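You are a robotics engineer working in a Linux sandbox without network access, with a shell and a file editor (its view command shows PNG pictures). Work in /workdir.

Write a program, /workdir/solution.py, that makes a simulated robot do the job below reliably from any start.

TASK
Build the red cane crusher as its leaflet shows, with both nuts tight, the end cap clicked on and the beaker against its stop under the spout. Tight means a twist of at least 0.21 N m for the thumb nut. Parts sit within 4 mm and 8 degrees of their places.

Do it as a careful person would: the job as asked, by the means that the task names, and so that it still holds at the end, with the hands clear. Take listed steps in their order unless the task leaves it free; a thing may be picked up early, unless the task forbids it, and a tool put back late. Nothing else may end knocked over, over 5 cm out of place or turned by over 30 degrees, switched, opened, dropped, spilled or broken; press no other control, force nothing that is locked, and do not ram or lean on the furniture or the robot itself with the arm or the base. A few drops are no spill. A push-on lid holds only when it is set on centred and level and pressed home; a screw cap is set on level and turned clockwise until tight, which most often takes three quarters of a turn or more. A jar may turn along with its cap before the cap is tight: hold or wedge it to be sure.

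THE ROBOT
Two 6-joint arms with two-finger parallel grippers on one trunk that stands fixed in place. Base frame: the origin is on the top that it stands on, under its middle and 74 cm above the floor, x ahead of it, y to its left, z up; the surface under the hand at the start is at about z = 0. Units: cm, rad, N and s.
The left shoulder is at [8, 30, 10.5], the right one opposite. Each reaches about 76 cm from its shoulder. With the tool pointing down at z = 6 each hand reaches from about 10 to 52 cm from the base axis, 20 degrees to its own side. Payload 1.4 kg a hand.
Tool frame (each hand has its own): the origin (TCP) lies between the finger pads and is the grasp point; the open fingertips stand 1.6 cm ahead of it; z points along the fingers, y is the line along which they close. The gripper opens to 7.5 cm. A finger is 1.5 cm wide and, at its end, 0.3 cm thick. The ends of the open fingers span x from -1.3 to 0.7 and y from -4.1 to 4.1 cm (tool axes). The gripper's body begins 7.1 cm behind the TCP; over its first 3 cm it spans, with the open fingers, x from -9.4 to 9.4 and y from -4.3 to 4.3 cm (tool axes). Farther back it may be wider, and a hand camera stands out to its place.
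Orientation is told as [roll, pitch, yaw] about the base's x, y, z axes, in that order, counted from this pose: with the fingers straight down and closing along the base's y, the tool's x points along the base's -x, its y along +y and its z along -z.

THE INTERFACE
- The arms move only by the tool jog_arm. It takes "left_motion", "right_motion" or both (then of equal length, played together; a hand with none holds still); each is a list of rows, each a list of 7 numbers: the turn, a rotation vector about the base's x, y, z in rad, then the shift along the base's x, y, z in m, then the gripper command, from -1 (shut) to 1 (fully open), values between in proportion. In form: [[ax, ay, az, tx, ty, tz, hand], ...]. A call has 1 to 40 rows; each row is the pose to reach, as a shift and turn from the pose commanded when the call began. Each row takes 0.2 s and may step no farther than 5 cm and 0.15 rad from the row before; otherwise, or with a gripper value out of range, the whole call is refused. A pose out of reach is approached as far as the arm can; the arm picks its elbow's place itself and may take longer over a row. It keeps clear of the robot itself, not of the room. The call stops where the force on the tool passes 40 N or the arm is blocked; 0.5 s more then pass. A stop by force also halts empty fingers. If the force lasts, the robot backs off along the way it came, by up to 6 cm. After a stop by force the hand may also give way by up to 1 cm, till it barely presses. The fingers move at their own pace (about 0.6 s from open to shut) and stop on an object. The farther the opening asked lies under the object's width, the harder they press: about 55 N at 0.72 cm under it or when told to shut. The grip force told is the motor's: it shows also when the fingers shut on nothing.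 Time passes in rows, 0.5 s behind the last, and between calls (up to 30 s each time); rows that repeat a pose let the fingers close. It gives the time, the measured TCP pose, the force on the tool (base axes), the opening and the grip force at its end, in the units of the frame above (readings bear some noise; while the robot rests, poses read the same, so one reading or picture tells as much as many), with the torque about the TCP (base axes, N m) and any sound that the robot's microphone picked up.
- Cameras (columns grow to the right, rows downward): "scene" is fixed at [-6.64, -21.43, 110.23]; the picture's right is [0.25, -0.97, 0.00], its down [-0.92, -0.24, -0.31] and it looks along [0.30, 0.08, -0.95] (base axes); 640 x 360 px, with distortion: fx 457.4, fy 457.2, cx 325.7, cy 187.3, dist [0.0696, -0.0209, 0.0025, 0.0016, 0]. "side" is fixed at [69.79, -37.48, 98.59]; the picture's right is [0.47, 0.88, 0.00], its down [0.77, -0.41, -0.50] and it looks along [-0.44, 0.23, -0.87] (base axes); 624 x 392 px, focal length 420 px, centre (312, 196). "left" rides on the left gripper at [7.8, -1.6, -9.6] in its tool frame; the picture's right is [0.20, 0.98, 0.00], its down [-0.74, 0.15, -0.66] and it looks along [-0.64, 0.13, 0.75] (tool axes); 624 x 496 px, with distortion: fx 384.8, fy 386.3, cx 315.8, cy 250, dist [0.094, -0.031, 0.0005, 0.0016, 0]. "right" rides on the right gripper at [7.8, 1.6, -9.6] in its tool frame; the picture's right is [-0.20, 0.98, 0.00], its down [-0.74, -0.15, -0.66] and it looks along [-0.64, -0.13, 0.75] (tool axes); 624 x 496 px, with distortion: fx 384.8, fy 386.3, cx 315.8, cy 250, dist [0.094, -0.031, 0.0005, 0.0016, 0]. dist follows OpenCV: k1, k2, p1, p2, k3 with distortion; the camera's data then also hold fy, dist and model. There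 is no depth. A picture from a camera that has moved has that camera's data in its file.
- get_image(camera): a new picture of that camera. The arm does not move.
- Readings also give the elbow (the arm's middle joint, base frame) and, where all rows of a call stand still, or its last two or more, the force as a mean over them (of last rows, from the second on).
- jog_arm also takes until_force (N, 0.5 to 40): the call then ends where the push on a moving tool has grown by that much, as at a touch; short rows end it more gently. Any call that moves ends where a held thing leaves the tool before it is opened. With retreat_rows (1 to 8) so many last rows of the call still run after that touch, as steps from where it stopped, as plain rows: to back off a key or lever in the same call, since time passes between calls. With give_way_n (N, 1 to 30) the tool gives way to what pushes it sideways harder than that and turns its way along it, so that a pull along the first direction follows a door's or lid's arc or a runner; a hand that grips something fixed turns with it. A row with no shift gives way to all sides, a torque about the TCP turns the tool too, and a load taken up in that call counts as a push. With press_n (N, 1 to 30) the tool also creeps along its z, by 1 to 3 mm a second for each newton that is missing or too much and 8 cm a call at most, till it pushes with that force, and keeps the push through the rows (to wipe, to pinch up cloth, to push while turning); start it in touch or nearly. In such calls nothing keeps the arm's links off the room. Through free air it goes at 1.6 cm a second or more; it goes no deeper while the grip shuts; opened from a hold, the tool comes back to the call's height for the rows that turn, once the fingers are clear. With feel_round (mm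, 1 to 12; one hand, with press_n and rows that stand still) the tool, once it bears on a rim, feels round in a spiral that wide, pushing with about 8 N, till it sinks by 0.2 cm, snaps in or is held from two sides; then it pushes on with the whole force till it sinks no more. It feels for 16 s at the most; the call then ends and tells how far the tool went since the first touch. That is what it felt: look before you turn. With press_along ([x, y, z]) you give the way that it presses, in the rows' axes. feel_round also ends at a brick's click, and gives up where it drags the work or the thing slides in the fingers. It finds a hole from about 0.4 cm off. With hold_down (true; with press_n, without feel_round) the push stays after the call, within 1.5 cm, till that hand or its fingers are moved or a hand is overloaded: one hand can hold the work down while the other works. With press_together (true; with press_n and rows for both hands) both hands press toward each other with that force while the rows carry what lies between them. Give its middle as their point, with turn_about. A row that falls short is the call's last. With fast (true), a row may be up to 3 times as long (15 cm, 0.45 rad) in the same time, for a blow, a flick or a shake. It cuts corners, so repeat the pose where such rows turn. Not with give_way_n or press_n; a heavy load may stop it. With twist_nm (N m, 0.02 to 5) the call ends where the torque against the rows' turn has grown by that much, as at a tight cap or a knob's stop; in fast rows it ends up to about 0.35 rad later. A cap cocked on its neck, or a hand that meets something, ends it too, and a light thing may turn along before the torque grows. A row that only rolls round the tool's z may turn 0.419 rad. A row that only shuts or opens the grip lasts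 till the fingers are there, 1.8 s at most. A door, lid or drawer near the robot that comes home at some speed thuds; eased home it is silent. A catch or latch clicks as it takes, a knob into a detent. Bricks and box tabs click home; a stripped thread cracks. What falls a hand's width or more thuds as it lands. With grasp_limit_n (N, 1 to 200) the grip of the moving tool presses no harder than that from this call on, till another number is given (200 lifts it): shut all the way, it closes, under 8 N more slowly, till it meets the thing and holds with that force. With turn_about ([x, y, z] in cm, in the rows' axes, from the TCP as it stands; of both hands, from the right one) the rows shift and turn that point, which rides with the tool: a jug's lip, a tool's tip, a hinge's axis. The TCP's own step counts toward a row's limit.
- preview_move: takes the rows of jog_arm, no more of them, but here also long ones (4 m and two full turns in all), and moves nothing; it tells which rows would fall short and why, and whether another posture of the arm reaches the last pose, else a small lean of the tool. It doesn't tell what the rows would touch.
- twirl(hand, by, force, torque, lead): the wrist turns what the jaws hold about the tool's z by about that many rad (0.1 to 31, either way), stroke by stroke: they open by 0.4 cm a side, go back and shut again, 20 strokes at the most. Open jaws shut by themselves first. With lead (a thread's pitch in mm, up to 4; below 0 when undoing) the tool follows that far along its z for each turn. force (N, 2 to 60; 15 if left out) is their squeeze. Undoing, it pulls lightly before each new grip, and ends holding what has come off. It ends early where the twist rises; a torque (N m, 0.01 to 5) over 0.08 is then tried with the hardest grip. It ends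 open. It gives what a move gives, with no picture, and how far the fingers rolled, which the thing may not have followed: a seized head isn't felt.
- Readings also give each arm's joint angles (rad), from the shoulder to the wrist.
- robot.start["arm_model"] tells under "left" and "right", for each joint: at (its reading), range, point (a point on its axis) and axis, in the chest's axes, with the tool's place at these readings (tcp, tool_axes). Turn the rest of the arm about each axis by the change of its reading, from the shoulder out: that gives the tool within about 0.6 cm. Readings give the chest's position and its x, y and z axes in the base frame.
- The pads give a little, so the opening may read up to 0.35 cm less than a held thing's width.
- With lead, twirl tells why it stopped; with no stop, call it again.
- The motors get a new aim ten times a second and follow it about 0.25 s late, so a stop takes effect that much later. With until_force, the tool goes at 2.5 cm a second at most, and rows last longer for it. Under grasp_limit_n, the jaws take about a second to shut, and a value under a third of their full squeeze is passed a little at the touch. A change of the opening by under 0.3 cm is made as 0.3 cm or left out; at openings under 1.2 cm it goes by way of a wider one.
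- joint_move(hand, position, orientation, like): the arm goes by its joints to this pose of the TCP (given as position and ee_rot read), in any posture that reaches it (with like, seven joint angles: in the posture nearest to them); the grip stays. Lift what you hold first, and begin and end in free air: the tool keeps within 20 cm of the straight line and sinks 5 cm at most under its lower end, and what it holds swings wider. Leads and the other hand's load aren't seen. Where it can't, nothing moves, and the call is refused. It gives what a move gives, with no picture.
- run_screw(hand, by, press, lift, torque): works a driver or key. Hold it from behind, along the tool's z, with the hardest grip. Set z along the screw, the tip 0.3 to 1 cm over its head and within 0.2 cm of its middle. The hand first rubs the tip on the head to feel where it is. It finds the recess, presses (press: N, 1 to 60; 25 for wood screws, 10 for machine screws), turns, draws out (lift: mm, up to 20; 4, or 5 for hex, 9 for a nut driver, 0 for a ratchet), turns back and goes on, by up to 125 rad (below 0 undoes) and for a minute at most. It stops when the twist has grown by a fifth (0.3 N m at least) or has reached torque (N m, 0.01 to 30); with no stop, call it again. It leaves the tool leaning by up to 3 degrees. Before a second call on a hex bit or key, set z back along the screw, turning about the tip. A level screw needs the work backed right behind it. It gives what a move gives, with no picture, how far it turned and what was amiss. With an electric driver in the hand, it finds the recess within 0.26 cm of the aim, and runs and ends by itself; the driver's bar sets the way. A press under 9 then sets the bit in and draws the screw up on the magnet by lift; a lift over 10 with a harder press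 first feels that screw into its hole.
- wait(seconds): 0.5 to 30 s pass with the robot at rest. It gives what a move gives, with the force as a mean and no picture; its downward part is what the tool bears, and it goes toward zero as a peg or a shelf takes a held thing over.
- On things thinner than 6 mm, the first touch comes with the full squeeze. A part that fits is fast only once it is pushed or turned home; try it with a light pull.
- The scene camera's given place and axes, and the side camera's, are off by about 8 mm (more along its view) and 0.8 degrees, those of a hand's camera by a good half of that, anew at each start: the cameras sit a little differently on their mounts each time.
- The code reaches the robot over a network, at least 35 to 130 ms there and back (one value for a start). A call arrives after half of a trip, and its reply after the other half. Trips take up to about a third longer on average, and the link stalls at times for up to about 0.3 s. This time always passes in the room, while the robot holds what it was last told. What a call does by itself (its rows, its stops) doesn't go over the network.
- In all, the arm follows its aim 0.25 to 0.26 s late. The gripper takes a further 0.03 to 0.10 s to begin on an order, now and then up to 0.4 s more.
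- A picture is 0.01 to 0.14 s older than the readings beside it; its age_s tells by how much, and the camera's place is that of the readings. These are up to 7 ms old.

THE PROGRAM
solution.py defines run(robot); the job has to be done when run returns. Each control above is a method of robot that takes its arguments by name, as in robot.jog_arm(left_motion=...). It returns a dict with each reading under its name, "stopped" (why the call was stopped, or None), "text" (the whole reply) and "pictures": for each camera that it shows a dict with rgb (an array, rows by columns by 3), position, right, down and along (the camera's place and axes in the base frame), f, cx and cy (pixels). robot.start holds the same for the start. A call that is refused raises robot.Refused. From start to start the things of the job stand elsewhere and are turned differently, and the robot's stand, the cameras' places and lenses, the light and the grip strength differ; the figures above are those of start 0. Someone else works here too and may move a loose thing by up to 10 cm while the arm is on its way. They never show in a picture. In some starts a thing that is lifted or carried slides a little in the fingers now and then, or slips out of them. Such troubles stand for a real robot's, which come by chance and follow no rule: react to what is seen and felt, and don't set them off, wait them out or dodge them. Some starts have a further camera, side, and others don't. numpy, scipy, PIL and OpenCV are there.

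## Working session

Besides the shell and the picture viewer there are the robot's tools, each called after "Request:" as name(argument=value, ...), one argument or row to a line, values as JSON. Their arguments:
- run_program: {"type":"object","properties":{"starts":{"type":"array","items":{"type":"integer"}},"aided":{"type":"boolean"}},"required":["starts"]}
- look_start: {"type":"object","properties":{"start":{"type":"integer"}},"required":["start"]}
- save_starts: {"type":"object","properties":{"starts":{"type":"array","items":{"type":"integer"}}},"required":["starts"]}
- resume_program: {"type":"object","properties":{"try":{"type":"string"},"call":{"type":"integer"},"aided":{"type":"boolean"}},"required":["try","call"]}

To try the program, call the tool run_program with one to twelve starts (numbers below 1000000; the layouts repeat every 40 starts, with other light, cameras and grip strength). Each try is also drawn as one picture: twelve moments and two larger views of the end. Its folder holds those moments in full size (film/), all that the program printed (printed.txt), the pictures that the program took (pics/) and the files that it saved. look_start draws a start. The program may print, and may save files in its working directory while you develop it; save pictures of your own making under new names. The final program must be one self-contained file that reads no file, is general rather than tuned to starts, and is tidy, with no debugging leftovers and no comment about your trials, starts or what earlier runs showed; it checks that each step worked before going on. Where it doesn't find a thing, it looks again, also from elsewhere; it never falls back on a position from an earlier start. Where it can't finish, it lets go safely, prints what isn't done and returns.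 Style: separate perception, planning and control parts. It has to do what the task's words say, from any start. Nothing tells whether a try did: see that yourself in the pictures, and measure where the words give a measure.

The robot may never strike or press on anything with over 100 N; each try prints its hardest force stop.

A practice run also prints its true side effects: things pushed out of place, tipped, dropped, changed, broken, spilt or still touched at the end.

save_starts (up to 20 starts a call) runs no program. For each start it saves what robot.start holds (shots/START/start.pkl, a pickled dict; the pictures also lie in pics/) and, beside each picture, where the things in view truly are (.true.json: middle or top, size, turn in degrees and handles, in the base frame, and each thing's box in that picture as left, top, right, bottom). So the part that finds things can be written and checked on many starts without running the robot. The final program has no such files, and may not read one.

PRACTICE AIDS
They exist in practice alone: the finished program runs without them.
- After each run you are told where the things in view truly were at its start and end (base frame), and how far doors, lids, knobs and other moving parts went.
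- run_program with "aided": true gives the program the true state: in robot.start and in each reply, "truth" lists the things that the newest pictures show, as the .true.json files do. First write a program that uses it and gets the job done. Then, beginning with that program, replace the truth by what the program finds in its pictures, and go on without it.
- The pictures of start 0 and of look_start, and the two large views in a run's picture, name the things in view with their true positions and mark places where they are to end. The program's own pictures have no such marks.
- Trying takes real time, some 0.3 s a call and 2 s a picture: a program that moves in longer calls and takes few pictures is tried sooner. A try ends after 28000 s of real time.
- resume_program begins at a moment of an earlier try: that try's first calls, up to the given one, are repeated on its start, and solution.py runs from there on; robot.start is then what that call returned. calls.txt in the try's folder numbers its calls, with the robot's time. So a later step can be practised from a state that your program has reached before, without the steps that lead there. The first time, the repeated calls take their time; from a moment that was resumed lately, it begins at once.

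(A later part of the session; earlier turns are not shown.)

```bash
cd /workdir; cat > tmp/ed1.py <<'EOF'
exec(open('/workdir/dev/sub.py').read())
sub('e_', '''        if outlines:
            rates, weights, misses = edge_terms(outlines, [p.frame for p in self.pictures] + marks, reach)
''', '''        for outline in outlines:
            rates, weights, misses = edge_terms([outline], [p.frame for p in self.pictures] + marks, reach)
''')
EOF
cat dev/sub.py; python3 tmp/ed1.py; git diff --stat 2>/dev/null | tail -1; (python3 tmp/s1.py 045_start119 > tmp/s1.out 2>&1 &) ; grep -n "class Part" -A 150 src/*.py | cut -d- -f3- | head -190
```

```text
def sub(f,a,b,n=1):
    f=f if '/' in f else [x for x in __import__('glob').glob('/workdir/src/%s*.py'%f)][0]
    s=open(f).read();assert a in s,(f,a);open(f,'w').write(s.replace(a,b) if n==0 else s.replace(a,b,n))
def between(f,a,b,new):
    """replace from the start of a up to (not including) b; b None = to the end"""
    f=f if '/' in f else [x for x in __import__('glob').glob('/workdir/src/%s*.py'%f)][0]
    s=open(f).read();i=s.index(a);j=len(s) if b is None else s.index(b,i+1);open(f,'w').write(s[:i]+new+s[j:])
src/f_find.py:151:class Part:
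    """A part; `absences` counts the latest pictures that should have shown it and did not."""
    kind: Kind
    frame: Frame
    seat: Seat = None
    absences: int = 0

    def solids(self):
        return [solid.moved(self.frame.world()) for solid in self.kind.shape.rough]

    def screens(self):
        """Its solids that surely hide what lies behind them."""
        at = self.frame.world()
        return [solid.moved(at) for solid in self.kind.shape.fine if solid.half.max() > 0.5 and solid.half.min() > 0.2]

    def middle(self):
        return carry(self.frame.world(), self.kind.shape.middle)

    def sit(self, seat, base, spread=1.0):
        """Makes the part ride in a seat of the base, turned about its axis as it is."""
        at = seat.at(yaw_of(inverse(base.frame.at) @ self.frame.world()))
        cov = doubt(np.array([2 * spread, 2 * spread, 3]) * DEG, np.array([0.15, 0.15, 0.3]) * spread)
        self.frame, self.seat = Frame(at, cov, base.frame), seat

    def loosen(self, at):
        self.frame, self.seat, self.absences = Frame(at, doubt(3 * DEG, 0.2)), None, 0


@dataclass(eq=False)
class Scene:
    """What stands on the table. `boards` and `stands` hold shapes with their frames."""
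    base: Part = None
    wood: tuple = None
    boards: list = field(default_factory=list)
    stands: list = field(default_factory=list)
    clutter: list = field(default_factory=list)
    parts: list = field(default_factory=list)

    def things(self, without):
        return [part for part in [self.base] + self.parts if part and part not in without]

    def fixtures(self):
        return self.clutter + [s.moved(frame.at) for shape, frame in self.boards + self.stands for s in shape.rough]

    def solids(self, without=()):
        return self.fixtures() + [s for part in self.things(without) for s in part.solids()]

    def screens(self, without=()):
        """The solids that surely hide what lies behind them."""
        return ([s.moved(frame.at) for shape, frame in self.stands for s in shape.rough[:1] + shape.rough[2:]]
                + [s.moved(frame.at) for shape, frame in self.boards for s in [TILE_CORE] + shape.fine[1:]]
                + [s for part in self.things(without) for s in part.screens()])

    def fitted(self, seat):
        return next((part for part in self.parts if part.seat is seat), None)

    def loose(self, kind):
        return [part for part in self.parts if part.kind is kind and not part.seat]

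    def missing(self):
        return [kind for kind, count in COUNTS.items() if sum(part.kind is kind for part in self.parts) < count]

    def walls(self):
        """The tall solids that stay where they are."""
        return [solid for solid in self.solids(self.parts) + TRUNK[:-1] if solid.at[2, 3] + solid.half[2] > 3.2]

    def is_open(self, point, in_nook):
        """Whether a point lies clear of the walls and before the leaflets, or else in the nook behind one."""
        for _, frame in self.stands:
            x, y, _ = carry(inverse(frame.at), point)
            if abs(y) < 22 and (x > 0 if abs(yaw_of(frame.at)) < 1 else x < (9 if in_nook else SHEET_DEPTH + 0.8)):
                return False
        return min(solid.distance(point) for solid in self.walls()) > 0.5

    def floors(self, below):
        """The boxes, lower than a height, on whose tops parts may lie."""
        boxes = [solid.moved(frame.at) for shape, frame in self.boards for solid in shape.rough if not solid.round]
        boxes += [shape.rough[1].moved(frame.at) for shape, frame in self.stands] + self.base.solids()[:3:2]
        boxes += [part.solids()[0] for part in self.parts if part.kind is PLATE]
        return [box for box in boxes if box.at[2, 3] + box.half[2] < below]

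    def ground(self, points, below=2.5):
        """The heights of the surfaces under points."""
        heights = np.zeros(np.shape(points)[:-1])
        for box in self.floors(below):
            over = np.all(np.abs(carry(inverse(box.at), points)[..., :2]) < box.half[:2], -1)
            heights = np.maximum(heights, over * (box.at[2, 3] + box.half[2]))
        return heights

    def levels(self, point, within, below=2.5):
        """The heights of the surfaces near a point."""
        around = heading(np.arange(24) * np.pi / 12) * np.linspace(0, within, 5)[:, None, None]
        return np.unique(self.ground(point + around.reshape(-1, 3), below).round(2))


def grounded(scene, kind, at, within=0.35):
    """A part's pose, set on the level under it if it nearly stands there."""
    if abs(at[2, 2]) > np.cos(4.5 * DEG):
        at = turn_about(carry(at, kind.shape.middle), rot_onto(at[:3, 2], np.sign(at[2, 2]) * Z)) @ at
    corners = carry(at, kind.corners)
    lowest = corners[corners[:, 2] < corners[:, 2].min() + 0.05].mean(0)
    levels = scene.levels(lowest, 6.0 if kind is PLATE else 1.5, lowest[2] + within + 0.15)
    gap = min(corners[:, 2].min() - levels, key=abs)
    return shifted(at, -gap * Z) if abs(gap) < within else at


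def best_views(pictures, point, size, count, screens):
    """The pictures that show a place best."""
    probes = point + size * np.r_[np.eye(3)[:2], -np.eye(3)[:2], [0 * Z]]

    def merit(picture):
        seen = picture.shows(probes)
        seen[seen] = unhidden(probes[seen], picture.eye(), screens)
        return seen.mean() ** 2 / norm(picture.eye() - point) * min(1.0, 0.3 + unit(picture.eye() - point)[2])

    merits = {picture: merit(picture) for picture in pictures if picture.faces(point, size)}
    return [picture for picture in sorted(merits, key=merits.get, reverse=True) if merits[picture] > 0.003][:count]


def find_card(points, y):
    """The pose of the stand, with its middle at about y, on whose printed card the most points lie."""
    points = points[(points[:, 0] > 40) & (points[:, 2] > 2) & (np.abs(points[:, 1] - y) < 22)]
    frames = pose((50, y, 0)) @ spin(np.arange(-14, 14.1, 0.5) * DEG)
    feet = carry(inverse(frames), points) @ [1, 0, -np.tan(CARD_LEAN)]
    steps = np.arange(-12, 12, 0.15)
    counts = np.array([ramp(-np.abs(each[:, None] - steps), -0.6, -0.1).sum(0) for each in feet])
    turn, step = np.unravel_index(counts.argmax(), counts.shape)
    log("card", len(points), counts.max())
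    return frames[turn] @ pose(steps[step] * X)


def find_fixtures(scene, pictures, points):
    """Adds the two boards, the three leaflet stands and other large things to the scene. The points are those that
    the pictures share."""
    y = scene.base.frame.at[1, 3]
    chart, screens = Chart((-6, 72), (y - 85, y + 95), 0.5), scene.screens()
    tints, seen = overview(pictures, scene.wood, chart, [0.0, BOARD_TOP], screens)

    def placed(shape, starts, span):
        views = best_views(pictures, carry(starts[0], shape.middle), 12, 10, ())
        shifts = lattice(*[np.arange(-half, half + 0.1, 0.15) for half in span], [0])
        at = max((seek(shape, start @ spin(turn), views[:6], shifts, screens) for start in starts
                  for turn in np.arange(-3, 3.1) * DEG), key=lambda found: found[0])[1]
        at = max((seek(shape, at @ spin(turn), views, shifts[norm(shifts) < 1], screens)
                  for turn in np.arange(-1, 1.1, 0.5) * DEG), key=lambda found: found[0])[1]
        return refine(shape, at, views, screens, doubt([1e-4, 1e-4, 0.03], [1, 1, 0.01]), (3, 3, 3, 2.5, 2))[1:]

    pale = np.minimum(tints["pale"][1], 0.6) * (1 - tints["red"][1]) + 0.5 * tints["red"][1]
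    for side, shape in BOARDS.items():
        spans = [(y + middle * side - 3.5, y + middle * side + 3.5) for middle in (31, 25, 37)]
        starts = [find_rectangle(chart, pale, (14, 14), np.arange(-21, 22, 1.5) * DEG, (16, 38), ys)[1] for ys in spans]
```

```bash
cd /workdir; cat src/j_hands.py; cat dev/devrun.py; grep -n "SEATS\b" src/c_shape.py; grep -n "class Seat" -A 50 src/c_shape.py
```

```text
FREE = 2.3


class Hands:
    """Moves the hands among the things on the table, and takes and lets go of parts."""

    def __init__(self, robot):
        self.drive, self.rng = Driver(robot), np.random.default_rng(0)
        self.arms, self.scene, self.held = self.drive.arms, Scene(), {}
        self.unseen, self.floor = [block((43, 90), (-100, 100), (0, 27.5))], 19.0
        self.last_seen = None

    def holds(self, hand):
        """Whether there is something between the fingers."""
        drive = self.drive
        return drive.readings[f"{hand}_grip_force"] > 4 and drive.opening(hand) > drive.asked[hand] + 0.08

    def picture(self, hand):
        picture = self.drive.picture(hand)
        call_roll(self.scene, picture)
        return picture

    def forget(self, part):
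        """Takes a part off the scene, to be sought round where it was."""
        self.scene.parts.remove(part)
        self.last_seen = part.kind, part.middle()

    def in_tool(self, hand):
        """The held part's pose in the tool frame."""
        return self.arms[hand].mount() @ self.held[hand].frame.at

    def riding(self, hand, *openings):
        balls = [hand_balls(hand, opening) for opening in openings or [self.drive.opening(hand)]]
        if hand in self.held:
            own = self.held[hand].kind.balls
            balls.append(np.c_[carry(self.in_tool(hand), own[:, :3]), own[:, 3]])
        return np.concatenate(balls)

    def balls(self, hand, q=None):
        return self.arms[hand].balls(self.drive.joints(hand) if q is None else q, self.riding(hand))

    def space(self, hand, *openings, without=()):
        return Space(self.arms[hand], self.riding(hand, *openings), self.scene.solids(without) + self.unseen,
                     self.balls(OTHER[hand]), self.floor)

    def park(self, hand):
        """Swings an arm out of the way; with a load, only as far as the table is clear under it."""
        goal = PARK
        if hand in self.held:
            postures = PARK + np.outer(np.arange(0, 1.7, 0.1), np.eye(6)[0])
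            aside = SIDE[hand] * (self.arms[hand].tool(postures) - self.scene.base.frame.at)[:, 1, 3]
            goal = postures[np.argmax(aside < 50)]
        if travel_between(self.drive.joints(hand), goal) > 0.1:
            self.go(hand, goal, tidy=False)

    def make_room(self, hand, postures):
        """Parks the other arm if it stands near any of the postures."""
        near = Space(self.arms[hand], self.riding(hand), [], self.balls(OTHER[hand]), floor=-99)
        alone = Space(self.arms[hand], self.riding(hand), [], floor=-99)
        if np.any(near.clearance(postures, 3.0) < alone.clearance(postures, 3.0) - 0.01):
            self.park(OTHER[hand])

    def go(self, hand, goal, opening=None, tidy=True):
        """Takes an arm to a posture, clear of everything; the fingers change their opening in free air."""
        drive, start = self.drive, self.drive.joints(hand)
        if tidy:
            self.make_room(hand, start + (goal - start) * np.linspace(0.2, 1, 9)[:, None])
        openings = [drive.opening(hand)] + [opening] * (opening is not None)
        space, wide = self.space(hand), self.space(hand, *openings)
        unfound = {kind for kind in self.scene.missing() if kind.shape.size > 3}
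        laden = hand in self.held and travel_between(start, goal) > 0.6 and unfound <= {self.held[hand].kind}
        if not laden and wide.line_is_free(start, goal, np.clip(wide.clearance([start, goal]).min() - 0.05, 0.8, FREE)):
            drive.follow(hand, [start, goal], opening=opening)
            return
        out = space.way_out(start, 1.0, self.rng)
        out += wide.way_out(out[-1], FREE, self.rng)[1:]
        into = wide.way_out(goal, FREE, self.rng)[::-1]
        try:
            between = laden and wide.low_way(out[-1], into[0], self.rng) or wide.path(out[-1], into[0], self.rng)
        except Trouble:
            if not tidy:
                raise
            self.park(OTHER[hand])
            between = self.space(hand, *openings).path(out[-1], into[0], self.rng)
        drive.follow(hand, out, 7.0)
        drive.follow(hand, between, 14.0 if drive.load[hand] > 0.1 else 20.0, opening)
        drive.follow(hand, into, 7.0)

    def withdraw(self, hand, gap=1.5):
        self.drive.follow(hand, self.space(hand).way_out(self.drive.joints(hand), gap, self.rng), 7.0)

    def approach(self, hand, part, grip, grasp):
        """The opening, and the step back from a grasp, with which the fingers best get round a part."""
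        arm, best = self.arms[hand], (-np.inf,)
        up = unit(Z - grasp[:3, 1] * grasp[2, 1])
        backs = [rot_about(grasp[:3, 1], turn) @ unit(share * up - (1 - share) * grasp[:3, 2]) * length
                 for share, turn in ((0, 0), (0.5, 0), (1, 0), (0, 0.5), (0, -0.5)) for length in (5.0, 3.5, 2.5)]
        steps = np.array([0, 0.15, 0.3, 0.5, 0.75, 1])[:, None, None] * backs
        q = arm.joints_for(shifted(grasp, steps)).reshape(-1, 6)
        for more in (2.0, 1.3, 0.8, 0.5):
            opening = min(grip.width + more, FULL_OPENING)
            space = Space(arm, hand_balls(hand, opening), self.scene.solids())
            gaps = space.clearance(q, 1.5, SLOPE).reshape(6, -1)
            merits = 3 * np.minimum(gaps.min(0), 0.6) + np.minimum(gaps, 0.9).mean(0) + gaps[-1] + 0.1 * norm(backs)
            merits += 0.1 * more - 0.01 * np.arange(len(backs))
            if merits.max() > best[0]:
                best = merits.max(), gaps[:, merits.argmax()].min(), opening, backs[merits.argmax()]
        if best[1] < -GRAZE - 0.1:
            raise Trouble(f"no room for the fingers round the {part.kind.name}")
        return best[2:]

    def pinch(self, hand, part, grip):
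        """Shuts the fingers on a part. Tells by how much they then stand wider than the grip's width."""
        self.drive.fingers(hand, max(grip.width - grip.slack - (0.45 if part.kind is BEAKER else 1.0), 0))
        log("closed", part.kind.name, round(self.drive.opening(hand) - grip.width, 2), self.drive.readings[f"{hand}_grip_force"])
        return self.drive.opening(hand) - grip.width

    def take_over(self, hand, part, grip):
        """Checks that the fingers have got a part, which from then on rides with the hand's camera."""
        drive, kind = self.drive, part.kind
        if not -0.45 - grip.slack < drive.opening(hand) - grip.width < 0.2:
            drive.fingers(hand, min(max(grip.width, drive.opening(hand)) + 1.0, FULL_OPENING))
            raise Missed(f"the fingers did not get the {kind.name}")
        held = inverse(drive.tool(hand)) @ part.frame.world()
        point, axis = carry(held, grip.point), held[:3, 2]
        square = rot_onto(axis, axis if grip.slack else unit(axis * [1, 0, 1]))
        held = shifted(turn_about(point, square) @ held, -point[1] * Y)
        mount = self.arms[hand].mount()
        turn = np.kron(np.eye(2), mount[:3, :3])
        cov = doubt(np.array([0.7, 2, 0.7]) * DEG, (0.12, 0.05, 0.12))
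        cov[:3, :3] += np.outer(axis, axis) * (4 * DEG) ** 2 * (kind.fold > 0)
        part.frame = Frame(inverse(mount) @ held, turn.T @ cov @ turn, Frame(drive.tool(hand) @ mount, None))
        self.scene.parts.remove(part)
        self.held[hand] = part

    def let_go(self, hand, more=0.7):
        """Opens the fingers a little; the part stays where it is."""
        part, at = self.held[hand], self.drive.tool(hand) @ self.in_tool(hand)
        self.drive.relax(hand)
        self.drive.fingers(hand, min(self.drive.opening(hand) + 0.1 + more, FULL_OPENING))
        del self.held[hand]
        part.loosen(at)
        self.scene.parts.append(part)
        return part


import sys,pickle,time,os,importlib.util,traceback,glob
LOG=open('log.txt','w')
def devlog(*a):
    if isinstance(a[0],str) and not a[0]: return
    if isinstance(a[0],str) and a[0]=='TROUBLE' and not isinstance(a[1],Trouble): print('TRACE',traceback.format_exc(),file=LOG)
    print(*[np.round(x,2) if isinstance(x,(np.ndarray,float)) else x for x in a],file=LOG,flush=True)
class Spy:
    """counts calls, keeps the metadata of pictures"""
    def __init__(s,r): s.r=r;s.start=r.start;s.Refused=r.Refused;s.n=0;s.last=r.start;s.meta=[];s.drive=None;s.rec=[];s.truth=r.start.get('truth')
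    def __getattr__(s,k):
        f=getattr(s.r,k)
        def call(**a):
            r=f(**a);s.n+=1
            if k=='get_image':
                c=a['camera'];s.truth=r.get('truth');s.meta.append(dict(n=s.n,cam=c,lens={x:y for x,y in r['pictures'][c].items() if x!='rgb'},last={x:y for x,y in s.last.items() if x not in('pictures','truth','text','arm_model')},truth=r.get('truth')))
                pickle.dump(s.meta,open('meta.pkl','wb'))
            else:
                s.last=r
                odd=[(x,r[x]) for x in r if not x.startswith(('left_','right_','time_s','text','pictures','truth','chest','head')) and r[x] and 'joints allow' not in x and 'stops so far' not in x and 'stopped in' not in x]
                if odd: devlog('  !',s.n,k,odd)
            return r
        return call
def which_start(robot):
    p=np.r_[robot.start['left_position'],robot.start['right_position']]
    T=pickle.load(open('/workdir/tmp/startpos.pkl','rb'));return min(T,key=lambda s:norm(T[s]-p))
def unpack_scene(d):
    K={k.name:k for k in COUNTS};S=Scene(Part(BASE,Frame(d['base'],None)),d['wood'] if isinstance(d['wood'],tuple) else tuple(tuple(d['wood'][h]) for h in HANDS))
    S.boards=[(BOARDS[k],Frame(a,None)) for k,a in d['boards']];S.stands=[(STAND,Frame(a@pose((-2.5*(k>0)*('v2' not in d),0,0)),None)) for k,a in enumerate(d['stands'])];S.clutter=[Solid(*c) for c in d['clutter']]
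    S.parts=[Part(K[n],Frame(grounded(S,K[n],a),doubt(3*DEG,.2))) for n,a in d['parts']];return S
def dev_setup(robot,H):
    s=which_start(robot);d=pickle.load(open(f'/workdir/tmp/scene{s}.pkl','rb'))
    for h in HANDS:
        t=H.drive.tool(h);az=-SIDE[h]*H.drive.joints(h)[0]
        H.drive.play(h,H.drive.line(h,nudged(t,np.r_[-0.45*heading(az+np.pi/2),-2,0,13]),step=2))
    for h in HANDS: H.arms[h].values=d['values'][h].copy()
    H.scene=unpack_scene(d);H.unseen=[];H.floor=0.;devlog('start',s,os.getcwd());return s
NPIC=[0]
def snap(outlines,part):
    """drawn outlines, one panel a picture"""
    ims=[];name=part.kind.name[:3];centre=part.middle() if part.kind in(PLATE,CRANK) else part.frame.world()[:3,3];half=max(4.5,min(12,1.2*part.kind.shape.size))
    for p in dict.fromkeys(o.picture for o in outlines):
        if centre is None: c,k=p.size/2,1.
        else: c,dep=p.project(centre);k=250/(half*p.focal[0]/dep)
        A=np.array([[-k,0,250+k*c[0]],[0,-k,250+k*c[1]]]);im=cv2.warpAffine((255*(p.rgb[:,:,::-1]/255.)**0.8).astype(np.uint8),A,(500,500),flags=cv2.INTER_CUBIC)
        for o in outlines:
            if o.picture is p and len(o.rows):
                for x in o.lay()[1]@A[:,:2].T+A[:,2]: cv2.circle(im,tuple(np.round(x*16).astype(int)),11,(255,255,0),-1,cv2.LINE_AA,4)
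        ims.append(im)
    NPIC[0]+=1;devlog('  v%03d'%NPIC[0]);ims and cv2.imwrite('v%03d_%s.jpg'%(NPIC[0],name),np.hstack(ims))
REC=[]
def record(drive):
    play=drive.play
    def logged(hand,*a,**k):
        r=play(hand,*a,**k);R=drive.readings
        REC.append(dict(hand=hand,aim=drive.aim[hand].copy(),read=drive.read(hand),f=R[hand+'_ft_force'],m=R[hand+'_moment'],load=drive.load[hand],stop=r,t=R['time_s']));pickle.dump(REC,open('rec.pkl','wb'));return r
    drive.play=logged
def save_state(W,robot,tag):
    """checkpoint for resume_program"""
    S=W.scene;d=W.drive
    part=lambda p:(p.kind.name,p.frame.at,p.frame.cov,SEATS.index(p.seat) if p.seat else None)
    st=dict(v2=1,values={h:W.arms[h].values for h in HANDS},base=S.base.frame.at,wood=S.wood,boards=[(1 if len(sh.fine)>1 else -1,f.at) for sh,f in S.boards],stands=[f.at for _,f in S.stands],clutter=[(c.at,c.half,c.round) for c in S.clutter],parts=[],
        full=[part(p) for p in S.parts],held={h:part(p) for h,p in W.held.items()},drive={k:getattr(d,k) for k in('aim','lead','push','asked','load','wish','readings','lenses')},more={k:getattr(W,k) for k in('done',) if hasattr(W,k)})
    st['drive']['readings']={k:v for k,v in d.readings.items() if k not in('pictures','truth','arm_model')}
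    pickle.dump(st,open('ck_%03d_%s.pkl'%(robot.n,tag),'wb'));devlog('== checkpoint',robot.n,tag,'t=%.0f cpu=%.0f'%(d.readings['time_s'],time.process_time()))
def resume(robot,f):
    st=pickle.load(open(glob.glob('/workdir/runs/'+f+'*.pkl')[0],'rb'));K={k.name:k for k in COUNTS}
    robot.start=dict(st['drive']['readings'],pictures=st['drive']['lenses']);robot.last=robot.start;robot.n=int(f.split('ck_')[1][:3]);W=Builder(robot);S=W.scene=unpack_scene(st)
    for h in HANDS: W.arms[h].values=st['values'][h]
    W.unseen=[];W.floor=0.;vars(W.drive).update(st['drive']);vars(W).update(st['more'])
    S.parts=[Part(K[n],Frame(a,c,S.base.frame if k is not None else None),None if k is None else SEATS[k]) for n,a,c,k in st['full']]
    W.held={h:Part(K[n],Frame(a,c,Frame(W.drive.tool(h)@W.arms[h].mount(),None))) for h,(n,a,c,k) in st['held'].items()};return W

def dump_scene(W,f):
    S=W.scene
    pickle.dump(dict(v2=1,values={h:W.arms[h].values for h in HANDS},base=S.base.frame.at,wood=S.wood,boards=[(1 if len(sh.fine)>1 else -1,fr.at) for sh,fr in S.boards],stands=[fr.at for _,fr in S.stands],clutter=[(c.at,c.half,c.round) for c in S.clutter],parts=[(p.kind.name,p.frame.at) for p in S.parts]),open(f,'wb'))
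def full(robot,ck=None,last=20):
    robot=Spy(robot);t0=time.time();W=resume(robot,ck) if ck else Builder(robot);end='done'
    try:
        if not ck: W.survey();dump_scene(W,'scene.pkl');devlog('missing',[k.name for k in W.scene.missing()]);save_state(W,robot,'b')
        if not W.done: W.place_base()
        for seat in SEATS[W.done:last]:
            save_state(W,robot,'s%02d'%W.done);devlog('real %.0f'%(time.time()-t0));W.persist(seat);W.done+=1
    except Trouble as e: end=str(e)
    except Exception as e: devlog(traceback.format_exc());end=repr(e)
    save_state(W,robot,'end')
    try: W.leave()
    except Exception as e: devlog(traceback.format_exc())
    LOG.flush();T=sum('TROUBLE' in l for l in open('log.txt'))
    print(W.done,end,'' if W.aligned else 'NOT ALIGNED','| %d troubles, %d pics, real %.0f cpu %.0f sim %.0f'%(T,len(robot.meta),time.time()-t0,time.process_time(),W.drive.readings['time_s']))
270:ROLL_SEATS = [Seat(kind, (*at, 8.3), (1.5,)) for kind, at in zip((LONG_ROLL, SHORT_ROLL, SHORT_ROLL), SOCKETS[::-1])]
278:CRANK_SEAT = _on_shaft(CRANK, ROLL_SEATS[0], 19.9, droop=3.7 * DEG)
279:SEATS = ([Seat(BUSH, (*roll.place[:2], 8.1), (1.1,), 0.45) for roll in ROLL_SEATS] + ROLL_SEATS
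282:         + [_on_shaft(BUSH, roll, 16.0, (1.1,), 0.45) for roll in ROLL_SEATS]
284:         + [_on_shaft(GEAR, roll, 17.7, (1.0,) * (roll.kind is SHORT_ROLL)) for roll in ROLL_SEATS]
285:         + [CRANK_SEAT, _on_shaft(CAP, ROLL_SEATS[0], 21.92),
287:COUNTS = {seat.kind: sum(other.kind is seat.kind for other in SEATS) for seat in SEATS}
243:class Seat:
244-    """A part's place in the base's frame, to which it comes from the direction `out`. On its way it enters or passes
245-    something at each of the distances in `gates`, and it falls the last `drop` on its own. `shaft` is the seat of the
246-    roll over whose shaft it goes, and `droop` the angle by which it then hangs towards its x."""
247-    kind: Kind
248-    place: tuple
249-    gates: tuple
250-    drop: float = 0.0
251-    shaft: object = None
252-    out: tuple = (0, 0, 1)
253-    droop: float = 0.0
254-
255-    def at(self, turn):
256-        """The pose of the seated part, turned so far about its axis."""
257-        return pose(self.place, rot_about(Z, turn) @ rot_about(Y, self.droop))
258-
259-    def offset(self, at):
260-        """How far a part's pose lies before the seat, and how far beside its way."""
261-        offset = at[:3, 3] - self.place
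262-        return offset @ self.out, norm(np.cross(offset, self.out))
263-
264-    def is_blocked(self, at):
265-        """Whether a part in a pose lies in the way into the seat."""
266-        along, across = self.offset(at)
267-        return across < 1.3 and -0.5 < along < self.gates[0] + 1
268-
269-
270-ROLL_SEATS = [Seat(kind, (*at, 8.3), (1.5,)) for kind, at in zip((LONG_ROLL, SHORT_ROLL, SHORT_ROLL), SOCKETS[::-1])]
271-
272-
273-def _on_shaft(kind, roll, z, gates=(), drop=0.0, droop=0.0):
274-    top = roll.place[2] + roll.kind.corners[:, 2].max()
275-    return Seat(kind, (*roll.place[:2], z), (top - z, *gates), drop, roll, droop=droop)
276-
277-
278-CRANK_SEAT = _on_shaft(CRANK, ROLL_SEATS[0], 19.9, droop=3.7 * DEG)
279-SEATS = ([Seat(BUSH, (*roll.place[:2], 8.1), (1.1,), 0.45) for roll in ROLL_SEATS] + ROLL_SEATS
280-         + [Seat(SLEEVE, (*at, TRAY_FLOOR), (STUD_TOP - TRAY_FLOOR,)) for at in STUDS]
281-         + [Seat(PLATE, (0, 3.2, 16.3), (6.4, 3.3, 2.3))]
282-         + [_on_shaft(BUSH, roll, 16.0, (1.1,), 0.45) for roll in ROLL_SEATS]
283-         + [Seat(NUT, (*at, PLATE_TOP + THREAD), (STUD_TOP - PLATE_TOP - THREAD,)) for at in STUDS]
284-         + [_on_shaft(GEAR, roll, 17.7, (1.0,) * (roll.kind is SHORT_ROLL)) for roll in ROLL_SEATS]
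285-         + [CRANK_SEAT, _on_shaft(CAP, ROLL_SEATS[0], 21.92),
286-            Seat(BEAKER, (0, -5.6, BASE_TOP + 0.1), (0.9,), out=(0, -0.995, 0.1))])
287-COUNTS = {seat.kind: sum(other.kind is seat.kind for other in SEATS) for seat in SEATS}
```

```bash
cd /workdir; cat > tmp/ed2.py <<'EOF'
exec(open('/workdir/dev/sub.py').read())
sub('g_', '''    found[scene.base] = agreement(sum((outlines[thing] for thing in crusher), []))
''', '''    found[scene.base] = agreement(sum((outlines[thing] for thing in crusher), []))
    for part in crusher[1:]:
        fit, weight = found[part]
        part.absences = 0 if fit > 0.45 else part.absences + (fit < 0.35 and weight > 30)
    log("parts", *["%d:%.2f/%d" % (SEATS.index(part.seat), *found[part]) for part in scene.exposed()])
''')
sub('g_', '''    agrees with them, and how much of its edges they show; for the base, it tells that of the whole crusher."""''',
 '''    agrees with them, and how much of its edges they show; for the base, it tells that of the whole crusher. Seated
    parts that they fail to show are noted as absent."""''')
sub('f_', '''    def loose(self, kind):
''', '''    def exposed(self):
        """The seated lower bushes and rolls that nothing holds down yet."""
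        seats = [seat for seat, roll in zip(SEATS, ROLL_SEATS) if not self.fitted(roll)] + ROLL_SEATS
        return [] if self.fitted(PLATE_SEAT) else list(filter(None, map(self.fitted, seats)))

    def loose(self, kind):
''')
sub('f_', '''        self.frame, self.seat = Frame(at, cov, base.frame), seat
''', '''        self.frame, self.seat, self.absences = Frame(at, cov, base.frame), seat, 0
''')
sub('c_', '''CRANK_SEAT = _on''', '''PLATE_SEAT = Seat(PLATE, (0, 3.2, 16.3), (6.4, 3.3, 2.3))
CRANK_SEAT = _on''')
sub('c_', '''for at in STUDS]
         + [Seat(PLATE, (0, 3.2, 16.3), (6.4, 3.3, 2.3))]
''', '''for at in STUDS] + [PLATE_SEAT]
''')
sub('k_', '''            find_in_hand(part, pictures, self.arm.mount(), self.scene.screens())
            find_crusher(self.scene, pictures, part)
''', '''            find_in_hand(part, pictures, self.arm.mount(), self.scene.screens())
            if find_crusher(self.scene, pictures, part)[part][0] < 0.3 and seat.kind in ROLLS:
                raise Trouble(f"the {seat.kind.name} has shifted in the fingers")
''')
between('l_', '''    def persist(self''', '''    def fill(self''', '''    def persist(self, seat, patience=15):
        """Does a seat's step, and first any earlier one that has come undone; again and again if need be."""
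        while True:
            try:
                for each in self.undone() + [seat]:
                    self.complete(each)
                break
            except SETBACKS as trouble:
                log("TROUBLE", trouble)
                patience -= 5 if isinstance(trouble, Lost) else 1
                if patience <= 0:
                    raise
                self.recover((self.undone() + [seat])[0])
        for arm in self.arms.values():
            arm.start_afresh()

    def undone(self):
        """The seats of earlier steps that have lost their parts."""
        return [seat for seat in SEATS[:self.done] if not self.scene.fitted(seat)]

    def complete(self, seat):
        self.fill(seat)
        part = self.scene.fitted(seat)
        if seat.kind is NUT:
            Screwing(self, part).tighten()
        if seat.kind in (CRANK, CAP):
            self.align_crank()
        if seat.kind is CAP and not self.drive.snapped():
            part.loosen(part.frame.world())
            raise Trouble("the end cap is not clicked on")

''')
sub('l_', '''            if not self.held:
                leg = self.choose_leg(seat)
''', '''            for part in [part for part in self.scene.exposed() if part.absences > 1]:
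                log("RECHECK", SEATS.index(part.seat), part.absences)
                self.confirm(part)
            if not self.held:
                leg = self.choose_leg(seat)
''')
sub('l_', '''", ".join(seat.kind.name for seat in SEATS[builder.done:]))''', '''", ".join(seat.kind.name for seat in left))''')
sub('l_', '''    except SETBACKS as trouble:
        print(f"Stopped''', '''    except SETBACKS as trouble:
        left = builder.undone() + SEATS[builder.done:]
        print(f"Stopped''')
EOF
python3 tmp/ed2.py; cat tmp/s1.out; sed -n 238,243p src/c_shape.py; ls runs | tail -32 | tr '\n' ' '; ls runs/043*/ck_*s03* ; cat mk.sh; cat tmp/e5.py
```

```text
load 45 1 s 138 MB
calib 23 s 231 MB
base 27 s 317 MB
anchor 30 s 317 MB
card 721 699.73
stand [49.94 12.52] 1.3 0.81 from [49.55 12.24] 1.0
stand [68.88 59.23] 179.89 0.77 from [49.   58.75] 0.0
stand [ 68.47 -34.89] -180.0 0.71 from [ 49.   -34.25] 0.0
fixtures 36 s 336 MB
          -1: Shape([TILE], [TILE] + [block((6.3, 13.7), (y - 0.5, y + 0.5), (1.2, 2.2)) for y in (-5, 5)], pitch=0.3)}
STAND = _stand_shape()


@dataclass(eq=False)
class Seat:
042_start72 042_start76 043_start33 043_start35 043_start39 043_start78 043_start80 043_start81 043_start82 043_start83 043_start85 043_start95 044_start100 044_start101 044_start102 044_start103 044_start104 044_start105 044_start106 044_start107 044_start108 044_start109 045_start110 045_start111 045_start112 045_start113 045_start114 045_start115 045_start116 045_start117 045_start118 045_start119 runs/043_start33/ck_190_s03.pkl
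runs/043_start35/ck_165_s03.pkl
runs/043_start39/ck_193_s03.pkl
runs/043_start78/ck_268_s03.pkl
runs/043_start80/ck_251_s03.pkl
runs/043_start81/ck_179_s03.pkl
runs/043_start82/ck_191_s03.pkl
runs/043_start83/ck_195_s03.pkl
runs/043_start85/ck_264_s03.pkl
runs/043_start95/ck_256_s03.pkl
#!/bin/bash
# mk.sh FILE : dev build; the sources, the dev driver and FILE in one file
cd /workdir
(echo "import os;os.environ['OMP_NUM_THREADS']='1';os.environ['OPENBLAS_NUM_THREADS']='1'"; cat src/*.py; echo; cat dev/devrun.py; echo "log=devlog;cv2.setNumThreads(1);np.set_printoptions(precision=2,suppress=True,linewidth=200)"; cat $1) > solution.py
python3 -m py_compile solution.py
def run(robot): full(robot)
```

```bash
cd /workdir; cat > tmp/e6.py <<'EOF'
def run(robot):
    robot=Spy(robot);t0=time.time();W=resume(robot,'043_start35/ck_165');S=W.scene;seat=SEATS[1];part=S.fitted(seat);end='done'
    try:
        at=part.frame.world();part.loosen(at)
        leg=Handling(W.arms,S,part).guiding_leg([at,shifted(at,3*Z)]);W.pick(leg);W.put_aside(leg.hand)
        devlog('put at',part.middle());W.park(leg.hand);part.sit(seat,S.base,.25)
        for seat in SEATS[W.done:9]:
            save_state(W,robot,'s%02d'%W.done);devlog('real %.0f'%(time.time()-t0));W.persist(seat);W.done+=1
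    except Trouble as e: end=str(e)
    except Exception as e: devlog(traceback.format_exc());end=repr(e)
    import resource
    print(W.done,end,resource.getrusage(resource.RUSAGE_SELF).ru_maxrss//1024,'MB',time.time()-t0)
EOF
./mk.sh tmp/e6.py; grep -n "def guiding_leg" -A 22 src/h_plan.py; cat tmp/s1.out; cat keep.sh; head -3 runs/043_start35/calls.txt; ls -la runs/043_start35 | head
```

```text
199:    def guiding_leg(self, poses, way=0 * Z):
200-        """The leg in whose hold the part is best led through poses: with as long a lever as may be, and so that the
201-        hand draws it along a way rather than shoves it."""
202-        each = [self.efforts(at, [0 * Z]) for at in poses]
203-        taking = {(hand, grip): sum(efforts[hand, grip] for efforts in each) + 60 / (1 + abs(grip.point[0]))
204-                  + 6 * (self.start @ holds_for(self.kind, grip)[0])[..., :3, 2] @ way for hand, grip in self.spaces}
205-        if np.isinf(self._merged(taking)).all():
206-            raise Trouble(f"no hand can move the {self.kind.name}")
207-        return self._leg(taking, self._merged(taking).argmin(), None, 0.0)
208-
209-    def dragging_leg(self):
210-        """A leg that draws a lying roll by one of its ends a little way towards the robot."""
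211-        axis, balls = self.start[:3, 2], self.kind.balls
212-        shift = -4.5 * np.sign(axis[0]) * axis + 0.1 * Z
213-        middles = carry(self.start, balls[:, :3]) + shift
214-        free = abs(axis[0]) > 0.5 and all(np.all(solid.distance(middles) > 0.5 * balls[:, 3]) for solid in self.solids)
215-        taking = {(hand, grip): efforts + (0 if free and grip.width < 2 else np.inf)
216-                  for (hand, grip), efforts in self.efforts(self.start, (0 * Z, shift)).items()}
217-        leg = self._leg(taking, self._merged(taking).argmin(), None, self._merged(taking).min())
218-        leg.drag = shift
219-        return leg
220-
221-    def grabbing_leg(self):
load 45 1 s 138 MB
calib 23 s 231 MB
base 27 s 317 MB
anchor 30 s 317 MB
card 721 699.73
stand [49.94 12.52] 1.3 0.81 from [49.55 12.24] 1.0
stand [68.88 59.23] 179.89 0.77 from [49.   58.75] 0.0
stand [ 68.47 -34.89] -180.0 0.71 from [ 49.   -34.25] 0.0
fixtures 36 s 336 MB
ok thumb nut [ 20.52 -20.58   1.95] 227 1.22 0
ok thumb nut [ 20.89 -25.37   1.95] 227 1.24 0
ok bush [17.65 33.78  2.03] 141 0.98 0
ok bush [44.32 24.4   2.03] 166 0.99 0
ok bush [41.45 29.85  2.03] 82 0.75 0
ok bush [16.88 21.37  2.03] 153 1.01 0
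ok bush [33.56 20.04  2.03] 177 1.01 0
ok gear [ 26.48 -31.37   2.2 ] 261 0.78 0
ok gear [ 27.11 -17.39   2.2 ] 269 0.77 0
ok sleeve [ 34.74 -31.6    5.35] 206 1.11 0
ok sleeve [ 35.14 -37.44   5.35] 181 1.07 0
ok gear [ 25.9  -39.88   2.2 ] 219 0.76 0
#!/bin/bash
for d in /workdir/runs/$1_start*; do [ -d $d/pics ] && mkdir -p $d/keep && cp -l $d/pics/*.png $d/keep/; done; true
1 2.0 s jog_arm
2 4.0 s jog_arm
3 7.6 s jog_arm
total 51224
drwxr-xr-x   5 agent agent    4096 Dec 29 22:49 .
drwxr-xr-x 178 agent agent    4096 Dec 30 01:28 ..
-rw-r--r--   1 agent agent   18752 Jan  1  1970 calls.txt
-rw-r--r--   1 agent agent 1873086 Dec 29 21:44 ck_100_b.pkl
-rw-r--r--   1 agent agent 1873086 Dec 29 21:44 ck_100_s00.pkl
-rw-r--r--   1 agent agent 1873186 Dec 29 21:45 ck_122_s01.pkl
-rw-r--r--   1 agent agent 1873184 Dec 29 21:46 ck_144_s02.pkl
-rw-r--r--   1 agent agent 1873182 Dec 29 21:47 ck_165_s03.pkl
-rw-r--r--   1 agent agent 1873181 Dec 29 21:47 ck_185_s04.pkl
```

Request:
resume_program(
  try="043_start35",
  call=165,
  aided=true,
)

```text
start 35: the program ran to its end; ended at 329 s after 0 calls; force stops 0; side effects: none; picture: runs/046_start35/film.png
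truly, at the start (base frame, cm): crusher base middle [30.0, 13.2, 9.3], turned -22.0 degrees; juice beaker middle [32.8, 33.3, 3.6], turned 85.0 degrees; brass bush middle [16.8, 58.4, 0.9], turned -111.0 degrees; brass bush middle [40.4, 31.6, 2.1], turned -169.0 degrees; brass bush middle [17.6, 49.2, 2.1], turned 104.0 degrees; brass bush middle [25.6, 53.8, 2.1], turned 171.0 degrees; brass bush middle [23.7, 30.0, 2.1], turned 52.0 degrees; brass bush middle [34.9, 39.0, 2.1], turned -170.0 degrees; long roll middle [25.5, 38.0, 8.4], turned 35.0 degrees; short roll middle [40.0, 52.0, 7.1], turned -90.0 degrees; short roll middle [16.2, 33.7, 5.7], turned -83.0 degrees; spacer sleeve middle [31.3, -24.2, 5.4], turned -96.0 degrees; spacer sleeve middle [30.7, -29.9, 5.4], turned -96.0 degrees; top plate middle [39.4, -19.8, 2.6], turned -96.0 degrees; gear middle [26.5, -8.8, 2.2], turned -96.0 degrees; gear middle [25.6, -17.3, 2.2], turned -96.0 degrees
truly, at the end (base frame, cm): crusher base middle [30.0, 13.2, 9.3], turned -22.0 degrees; juice beaker middle [32.8, 33.3, 3.6], turned 85.0 degrees; brass bush middle [16.8, 58.4, 0.9], turned -111.0 degrees; brass bush middle [33.4, 13.5, 9.1], turned 136.0 degrees; brass bush middle [17.6, 49.2, 2.1], turned 104.0 degrees; brass bush middle [25.6, 53.8, 2.1], turned 171.0 degrees; brass bush middle [31.8, 17.7, 9.1], turned 118.0 degrees; brass bush middle [27.6, 15.8, 9.1], turned 123.0 degrees; long roll middle [25.5, 38.0, 8.4], turned 35.0 degrees; short roll middle [40.0, 52.0, 7.1], turned -90.0 degrees; short roll middle [16.2, 33.7, 5.7], turned -83.0 degrees; spacer sleeve middle [31.3, -24.2, 5.4], turned -96.0 degrees; spacer sleeve middle [30.7, -29.9, 5.4], turned -96.0 degrees; top plate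 middle [39.4, -19.8, 2.6], turned -96.0 degrees; gear middle [26.5, -8.8, 2.2], turned -96.0 degrees; gear middle [25.6, -17.3, 2.2], turned -96.0 degrees
3 no room for the fingers round the bush 140 MB 0.3624999523162842
```

```bash
cd /workdir; cat > tmp/e6.py <<'EOF'
def run(robot):
    robot=Spy(robot);t0=time.time();W=resume(robot,'043_start35/ck_165');S=W.scene;end='done'
    try:
        for seat in SEATS[W.done:9]:
            save_state(W,robot,'s%02d'%W.done);devlog('real %.0f'%(time.time()-t0));W.persist(seat);W.done+=1
    except Trouble as e: end=str(e)
    except Exception as e: devlog(traceback.format_exc());end=repr(e)
    import resource
    print(W.done,end,resource.getrusage(resource.RUSAGE_SELF).ru_maxrss//1024,'MB',time.time()-t0)
EOF
sed -i "s/ck_165');S=W.scene;end='done'/ck_144');S=W.scene;end='done';S.loose(BUSH)[0].sit(SEATS[2],S.base,.25);W.done=3/" tmp/e6.py; ./mk.sh tmp/e6.py; cat tmp/s1.out | tail -4
```

```text
ok beaker [22.7  20.63  3.58] 393 1.02 0
plain 61 s 346 MB
anchor2 70 s 346 MB
['bush', 'short roll', 'crank', 'end cap'] 81
```

Request:
resume_program(
  try="043_start35",
  call=144,
  aided=true,
)

```text
start 35: the program ran to its end; ended at 992 s after 318 calls; force stops 0; side effects: none; picture: runs/047_start35/film.png
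truly, at the start (base frame, cm): crusher base middle [30.0, 13.2, 9.3], turned -22.0 degrees; juice beaker middle [32.8, 33.3, 3.6], turned 85.0 degrees; brass bush middle [16.8, 58.4, 0.9], turned -111.0 degrees; brass bush middle [40.4, 31.6, 2.1], turned -169.0 degrees; brass bush middle [17.6, 49.2, 2.1], turned 104.0 degrees; brass bush middle [25.6, 53.8, 2.1], turned 171.0 degrees; brass bush middle [23.7, 30.0, 2.1], turned 52.0 degrees; brass bush middle [34.9, 39.0, 2.1], turned -170.0 degrees; long roll middle [25.5, 38.0, 8.4], turned 35.0 degrees; short roll middle [40.0, 52.0, 7.1], turned -90.0 degrees; short roll middle [16.2, 33.7, 5.7], turned -83.0 degrees; spacer sleeve middle [31.3, -24.2, 5.4], turned -96.0 degrees; spacer sleeve middle [30.7, -29.9, 5.4], turned -96.0 degrees; top plate middle [39.4, -19.8, 2.6], turned -96.0 degrees; gear middle [26.5, -8.8, 2.2], turned -96.0 degrees; gear middle [25.6, -17.3, 2.2], turned -96.0 degrees
truly, at the end (base frame, cm): crusher base middle [30.0, 13.2, 9.3], turned -22.0 degrees; juice beaker middle [32.8, 33.3, 3.6], turned 85.0 degrees; brass bush middle [16.8, 58.4, 0.9], turned -111.0 degrees; brass bush middle [33.5, 13.5, 9.1], turned 136.0 degrees; brass bush middle [17.6, 49.2, 2.1], turned 104.0 degrees; brass bush middle [25.6, 53.8, 2.1], turned 171.0 degrees; brass bush middle [31.9, 17.7, 9.1], turned 118.0 degrees; brass bush middle [27.7, 15.8, 9.1], turned -73.0 degrees; long roll middle [31.9, 17.7, 15.6], turned -10.0 degrees; short roll middle [33.5, 13.4, 14.1], turned 169.0 degrees; short roll middle [27.7, 15.7, 14.1], turned 179.0 degrees; spacer sleeve middle [38.8, 13.1, 12.2], turned -80.0 degrees; spacer sleeve middle [23.6, 19.2, 12.2], turned -82.0 degrees; top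 plate middle [31.2, 16.1, 16.7], turned -22.0 degrees; gear middle [26.5, -8.8, 2.2], turned -96.0 degrees; gear middle [25.6, -17.3, 2.2], turned -96.0 degrees
9 done 358 MB 795.7482137680054
```

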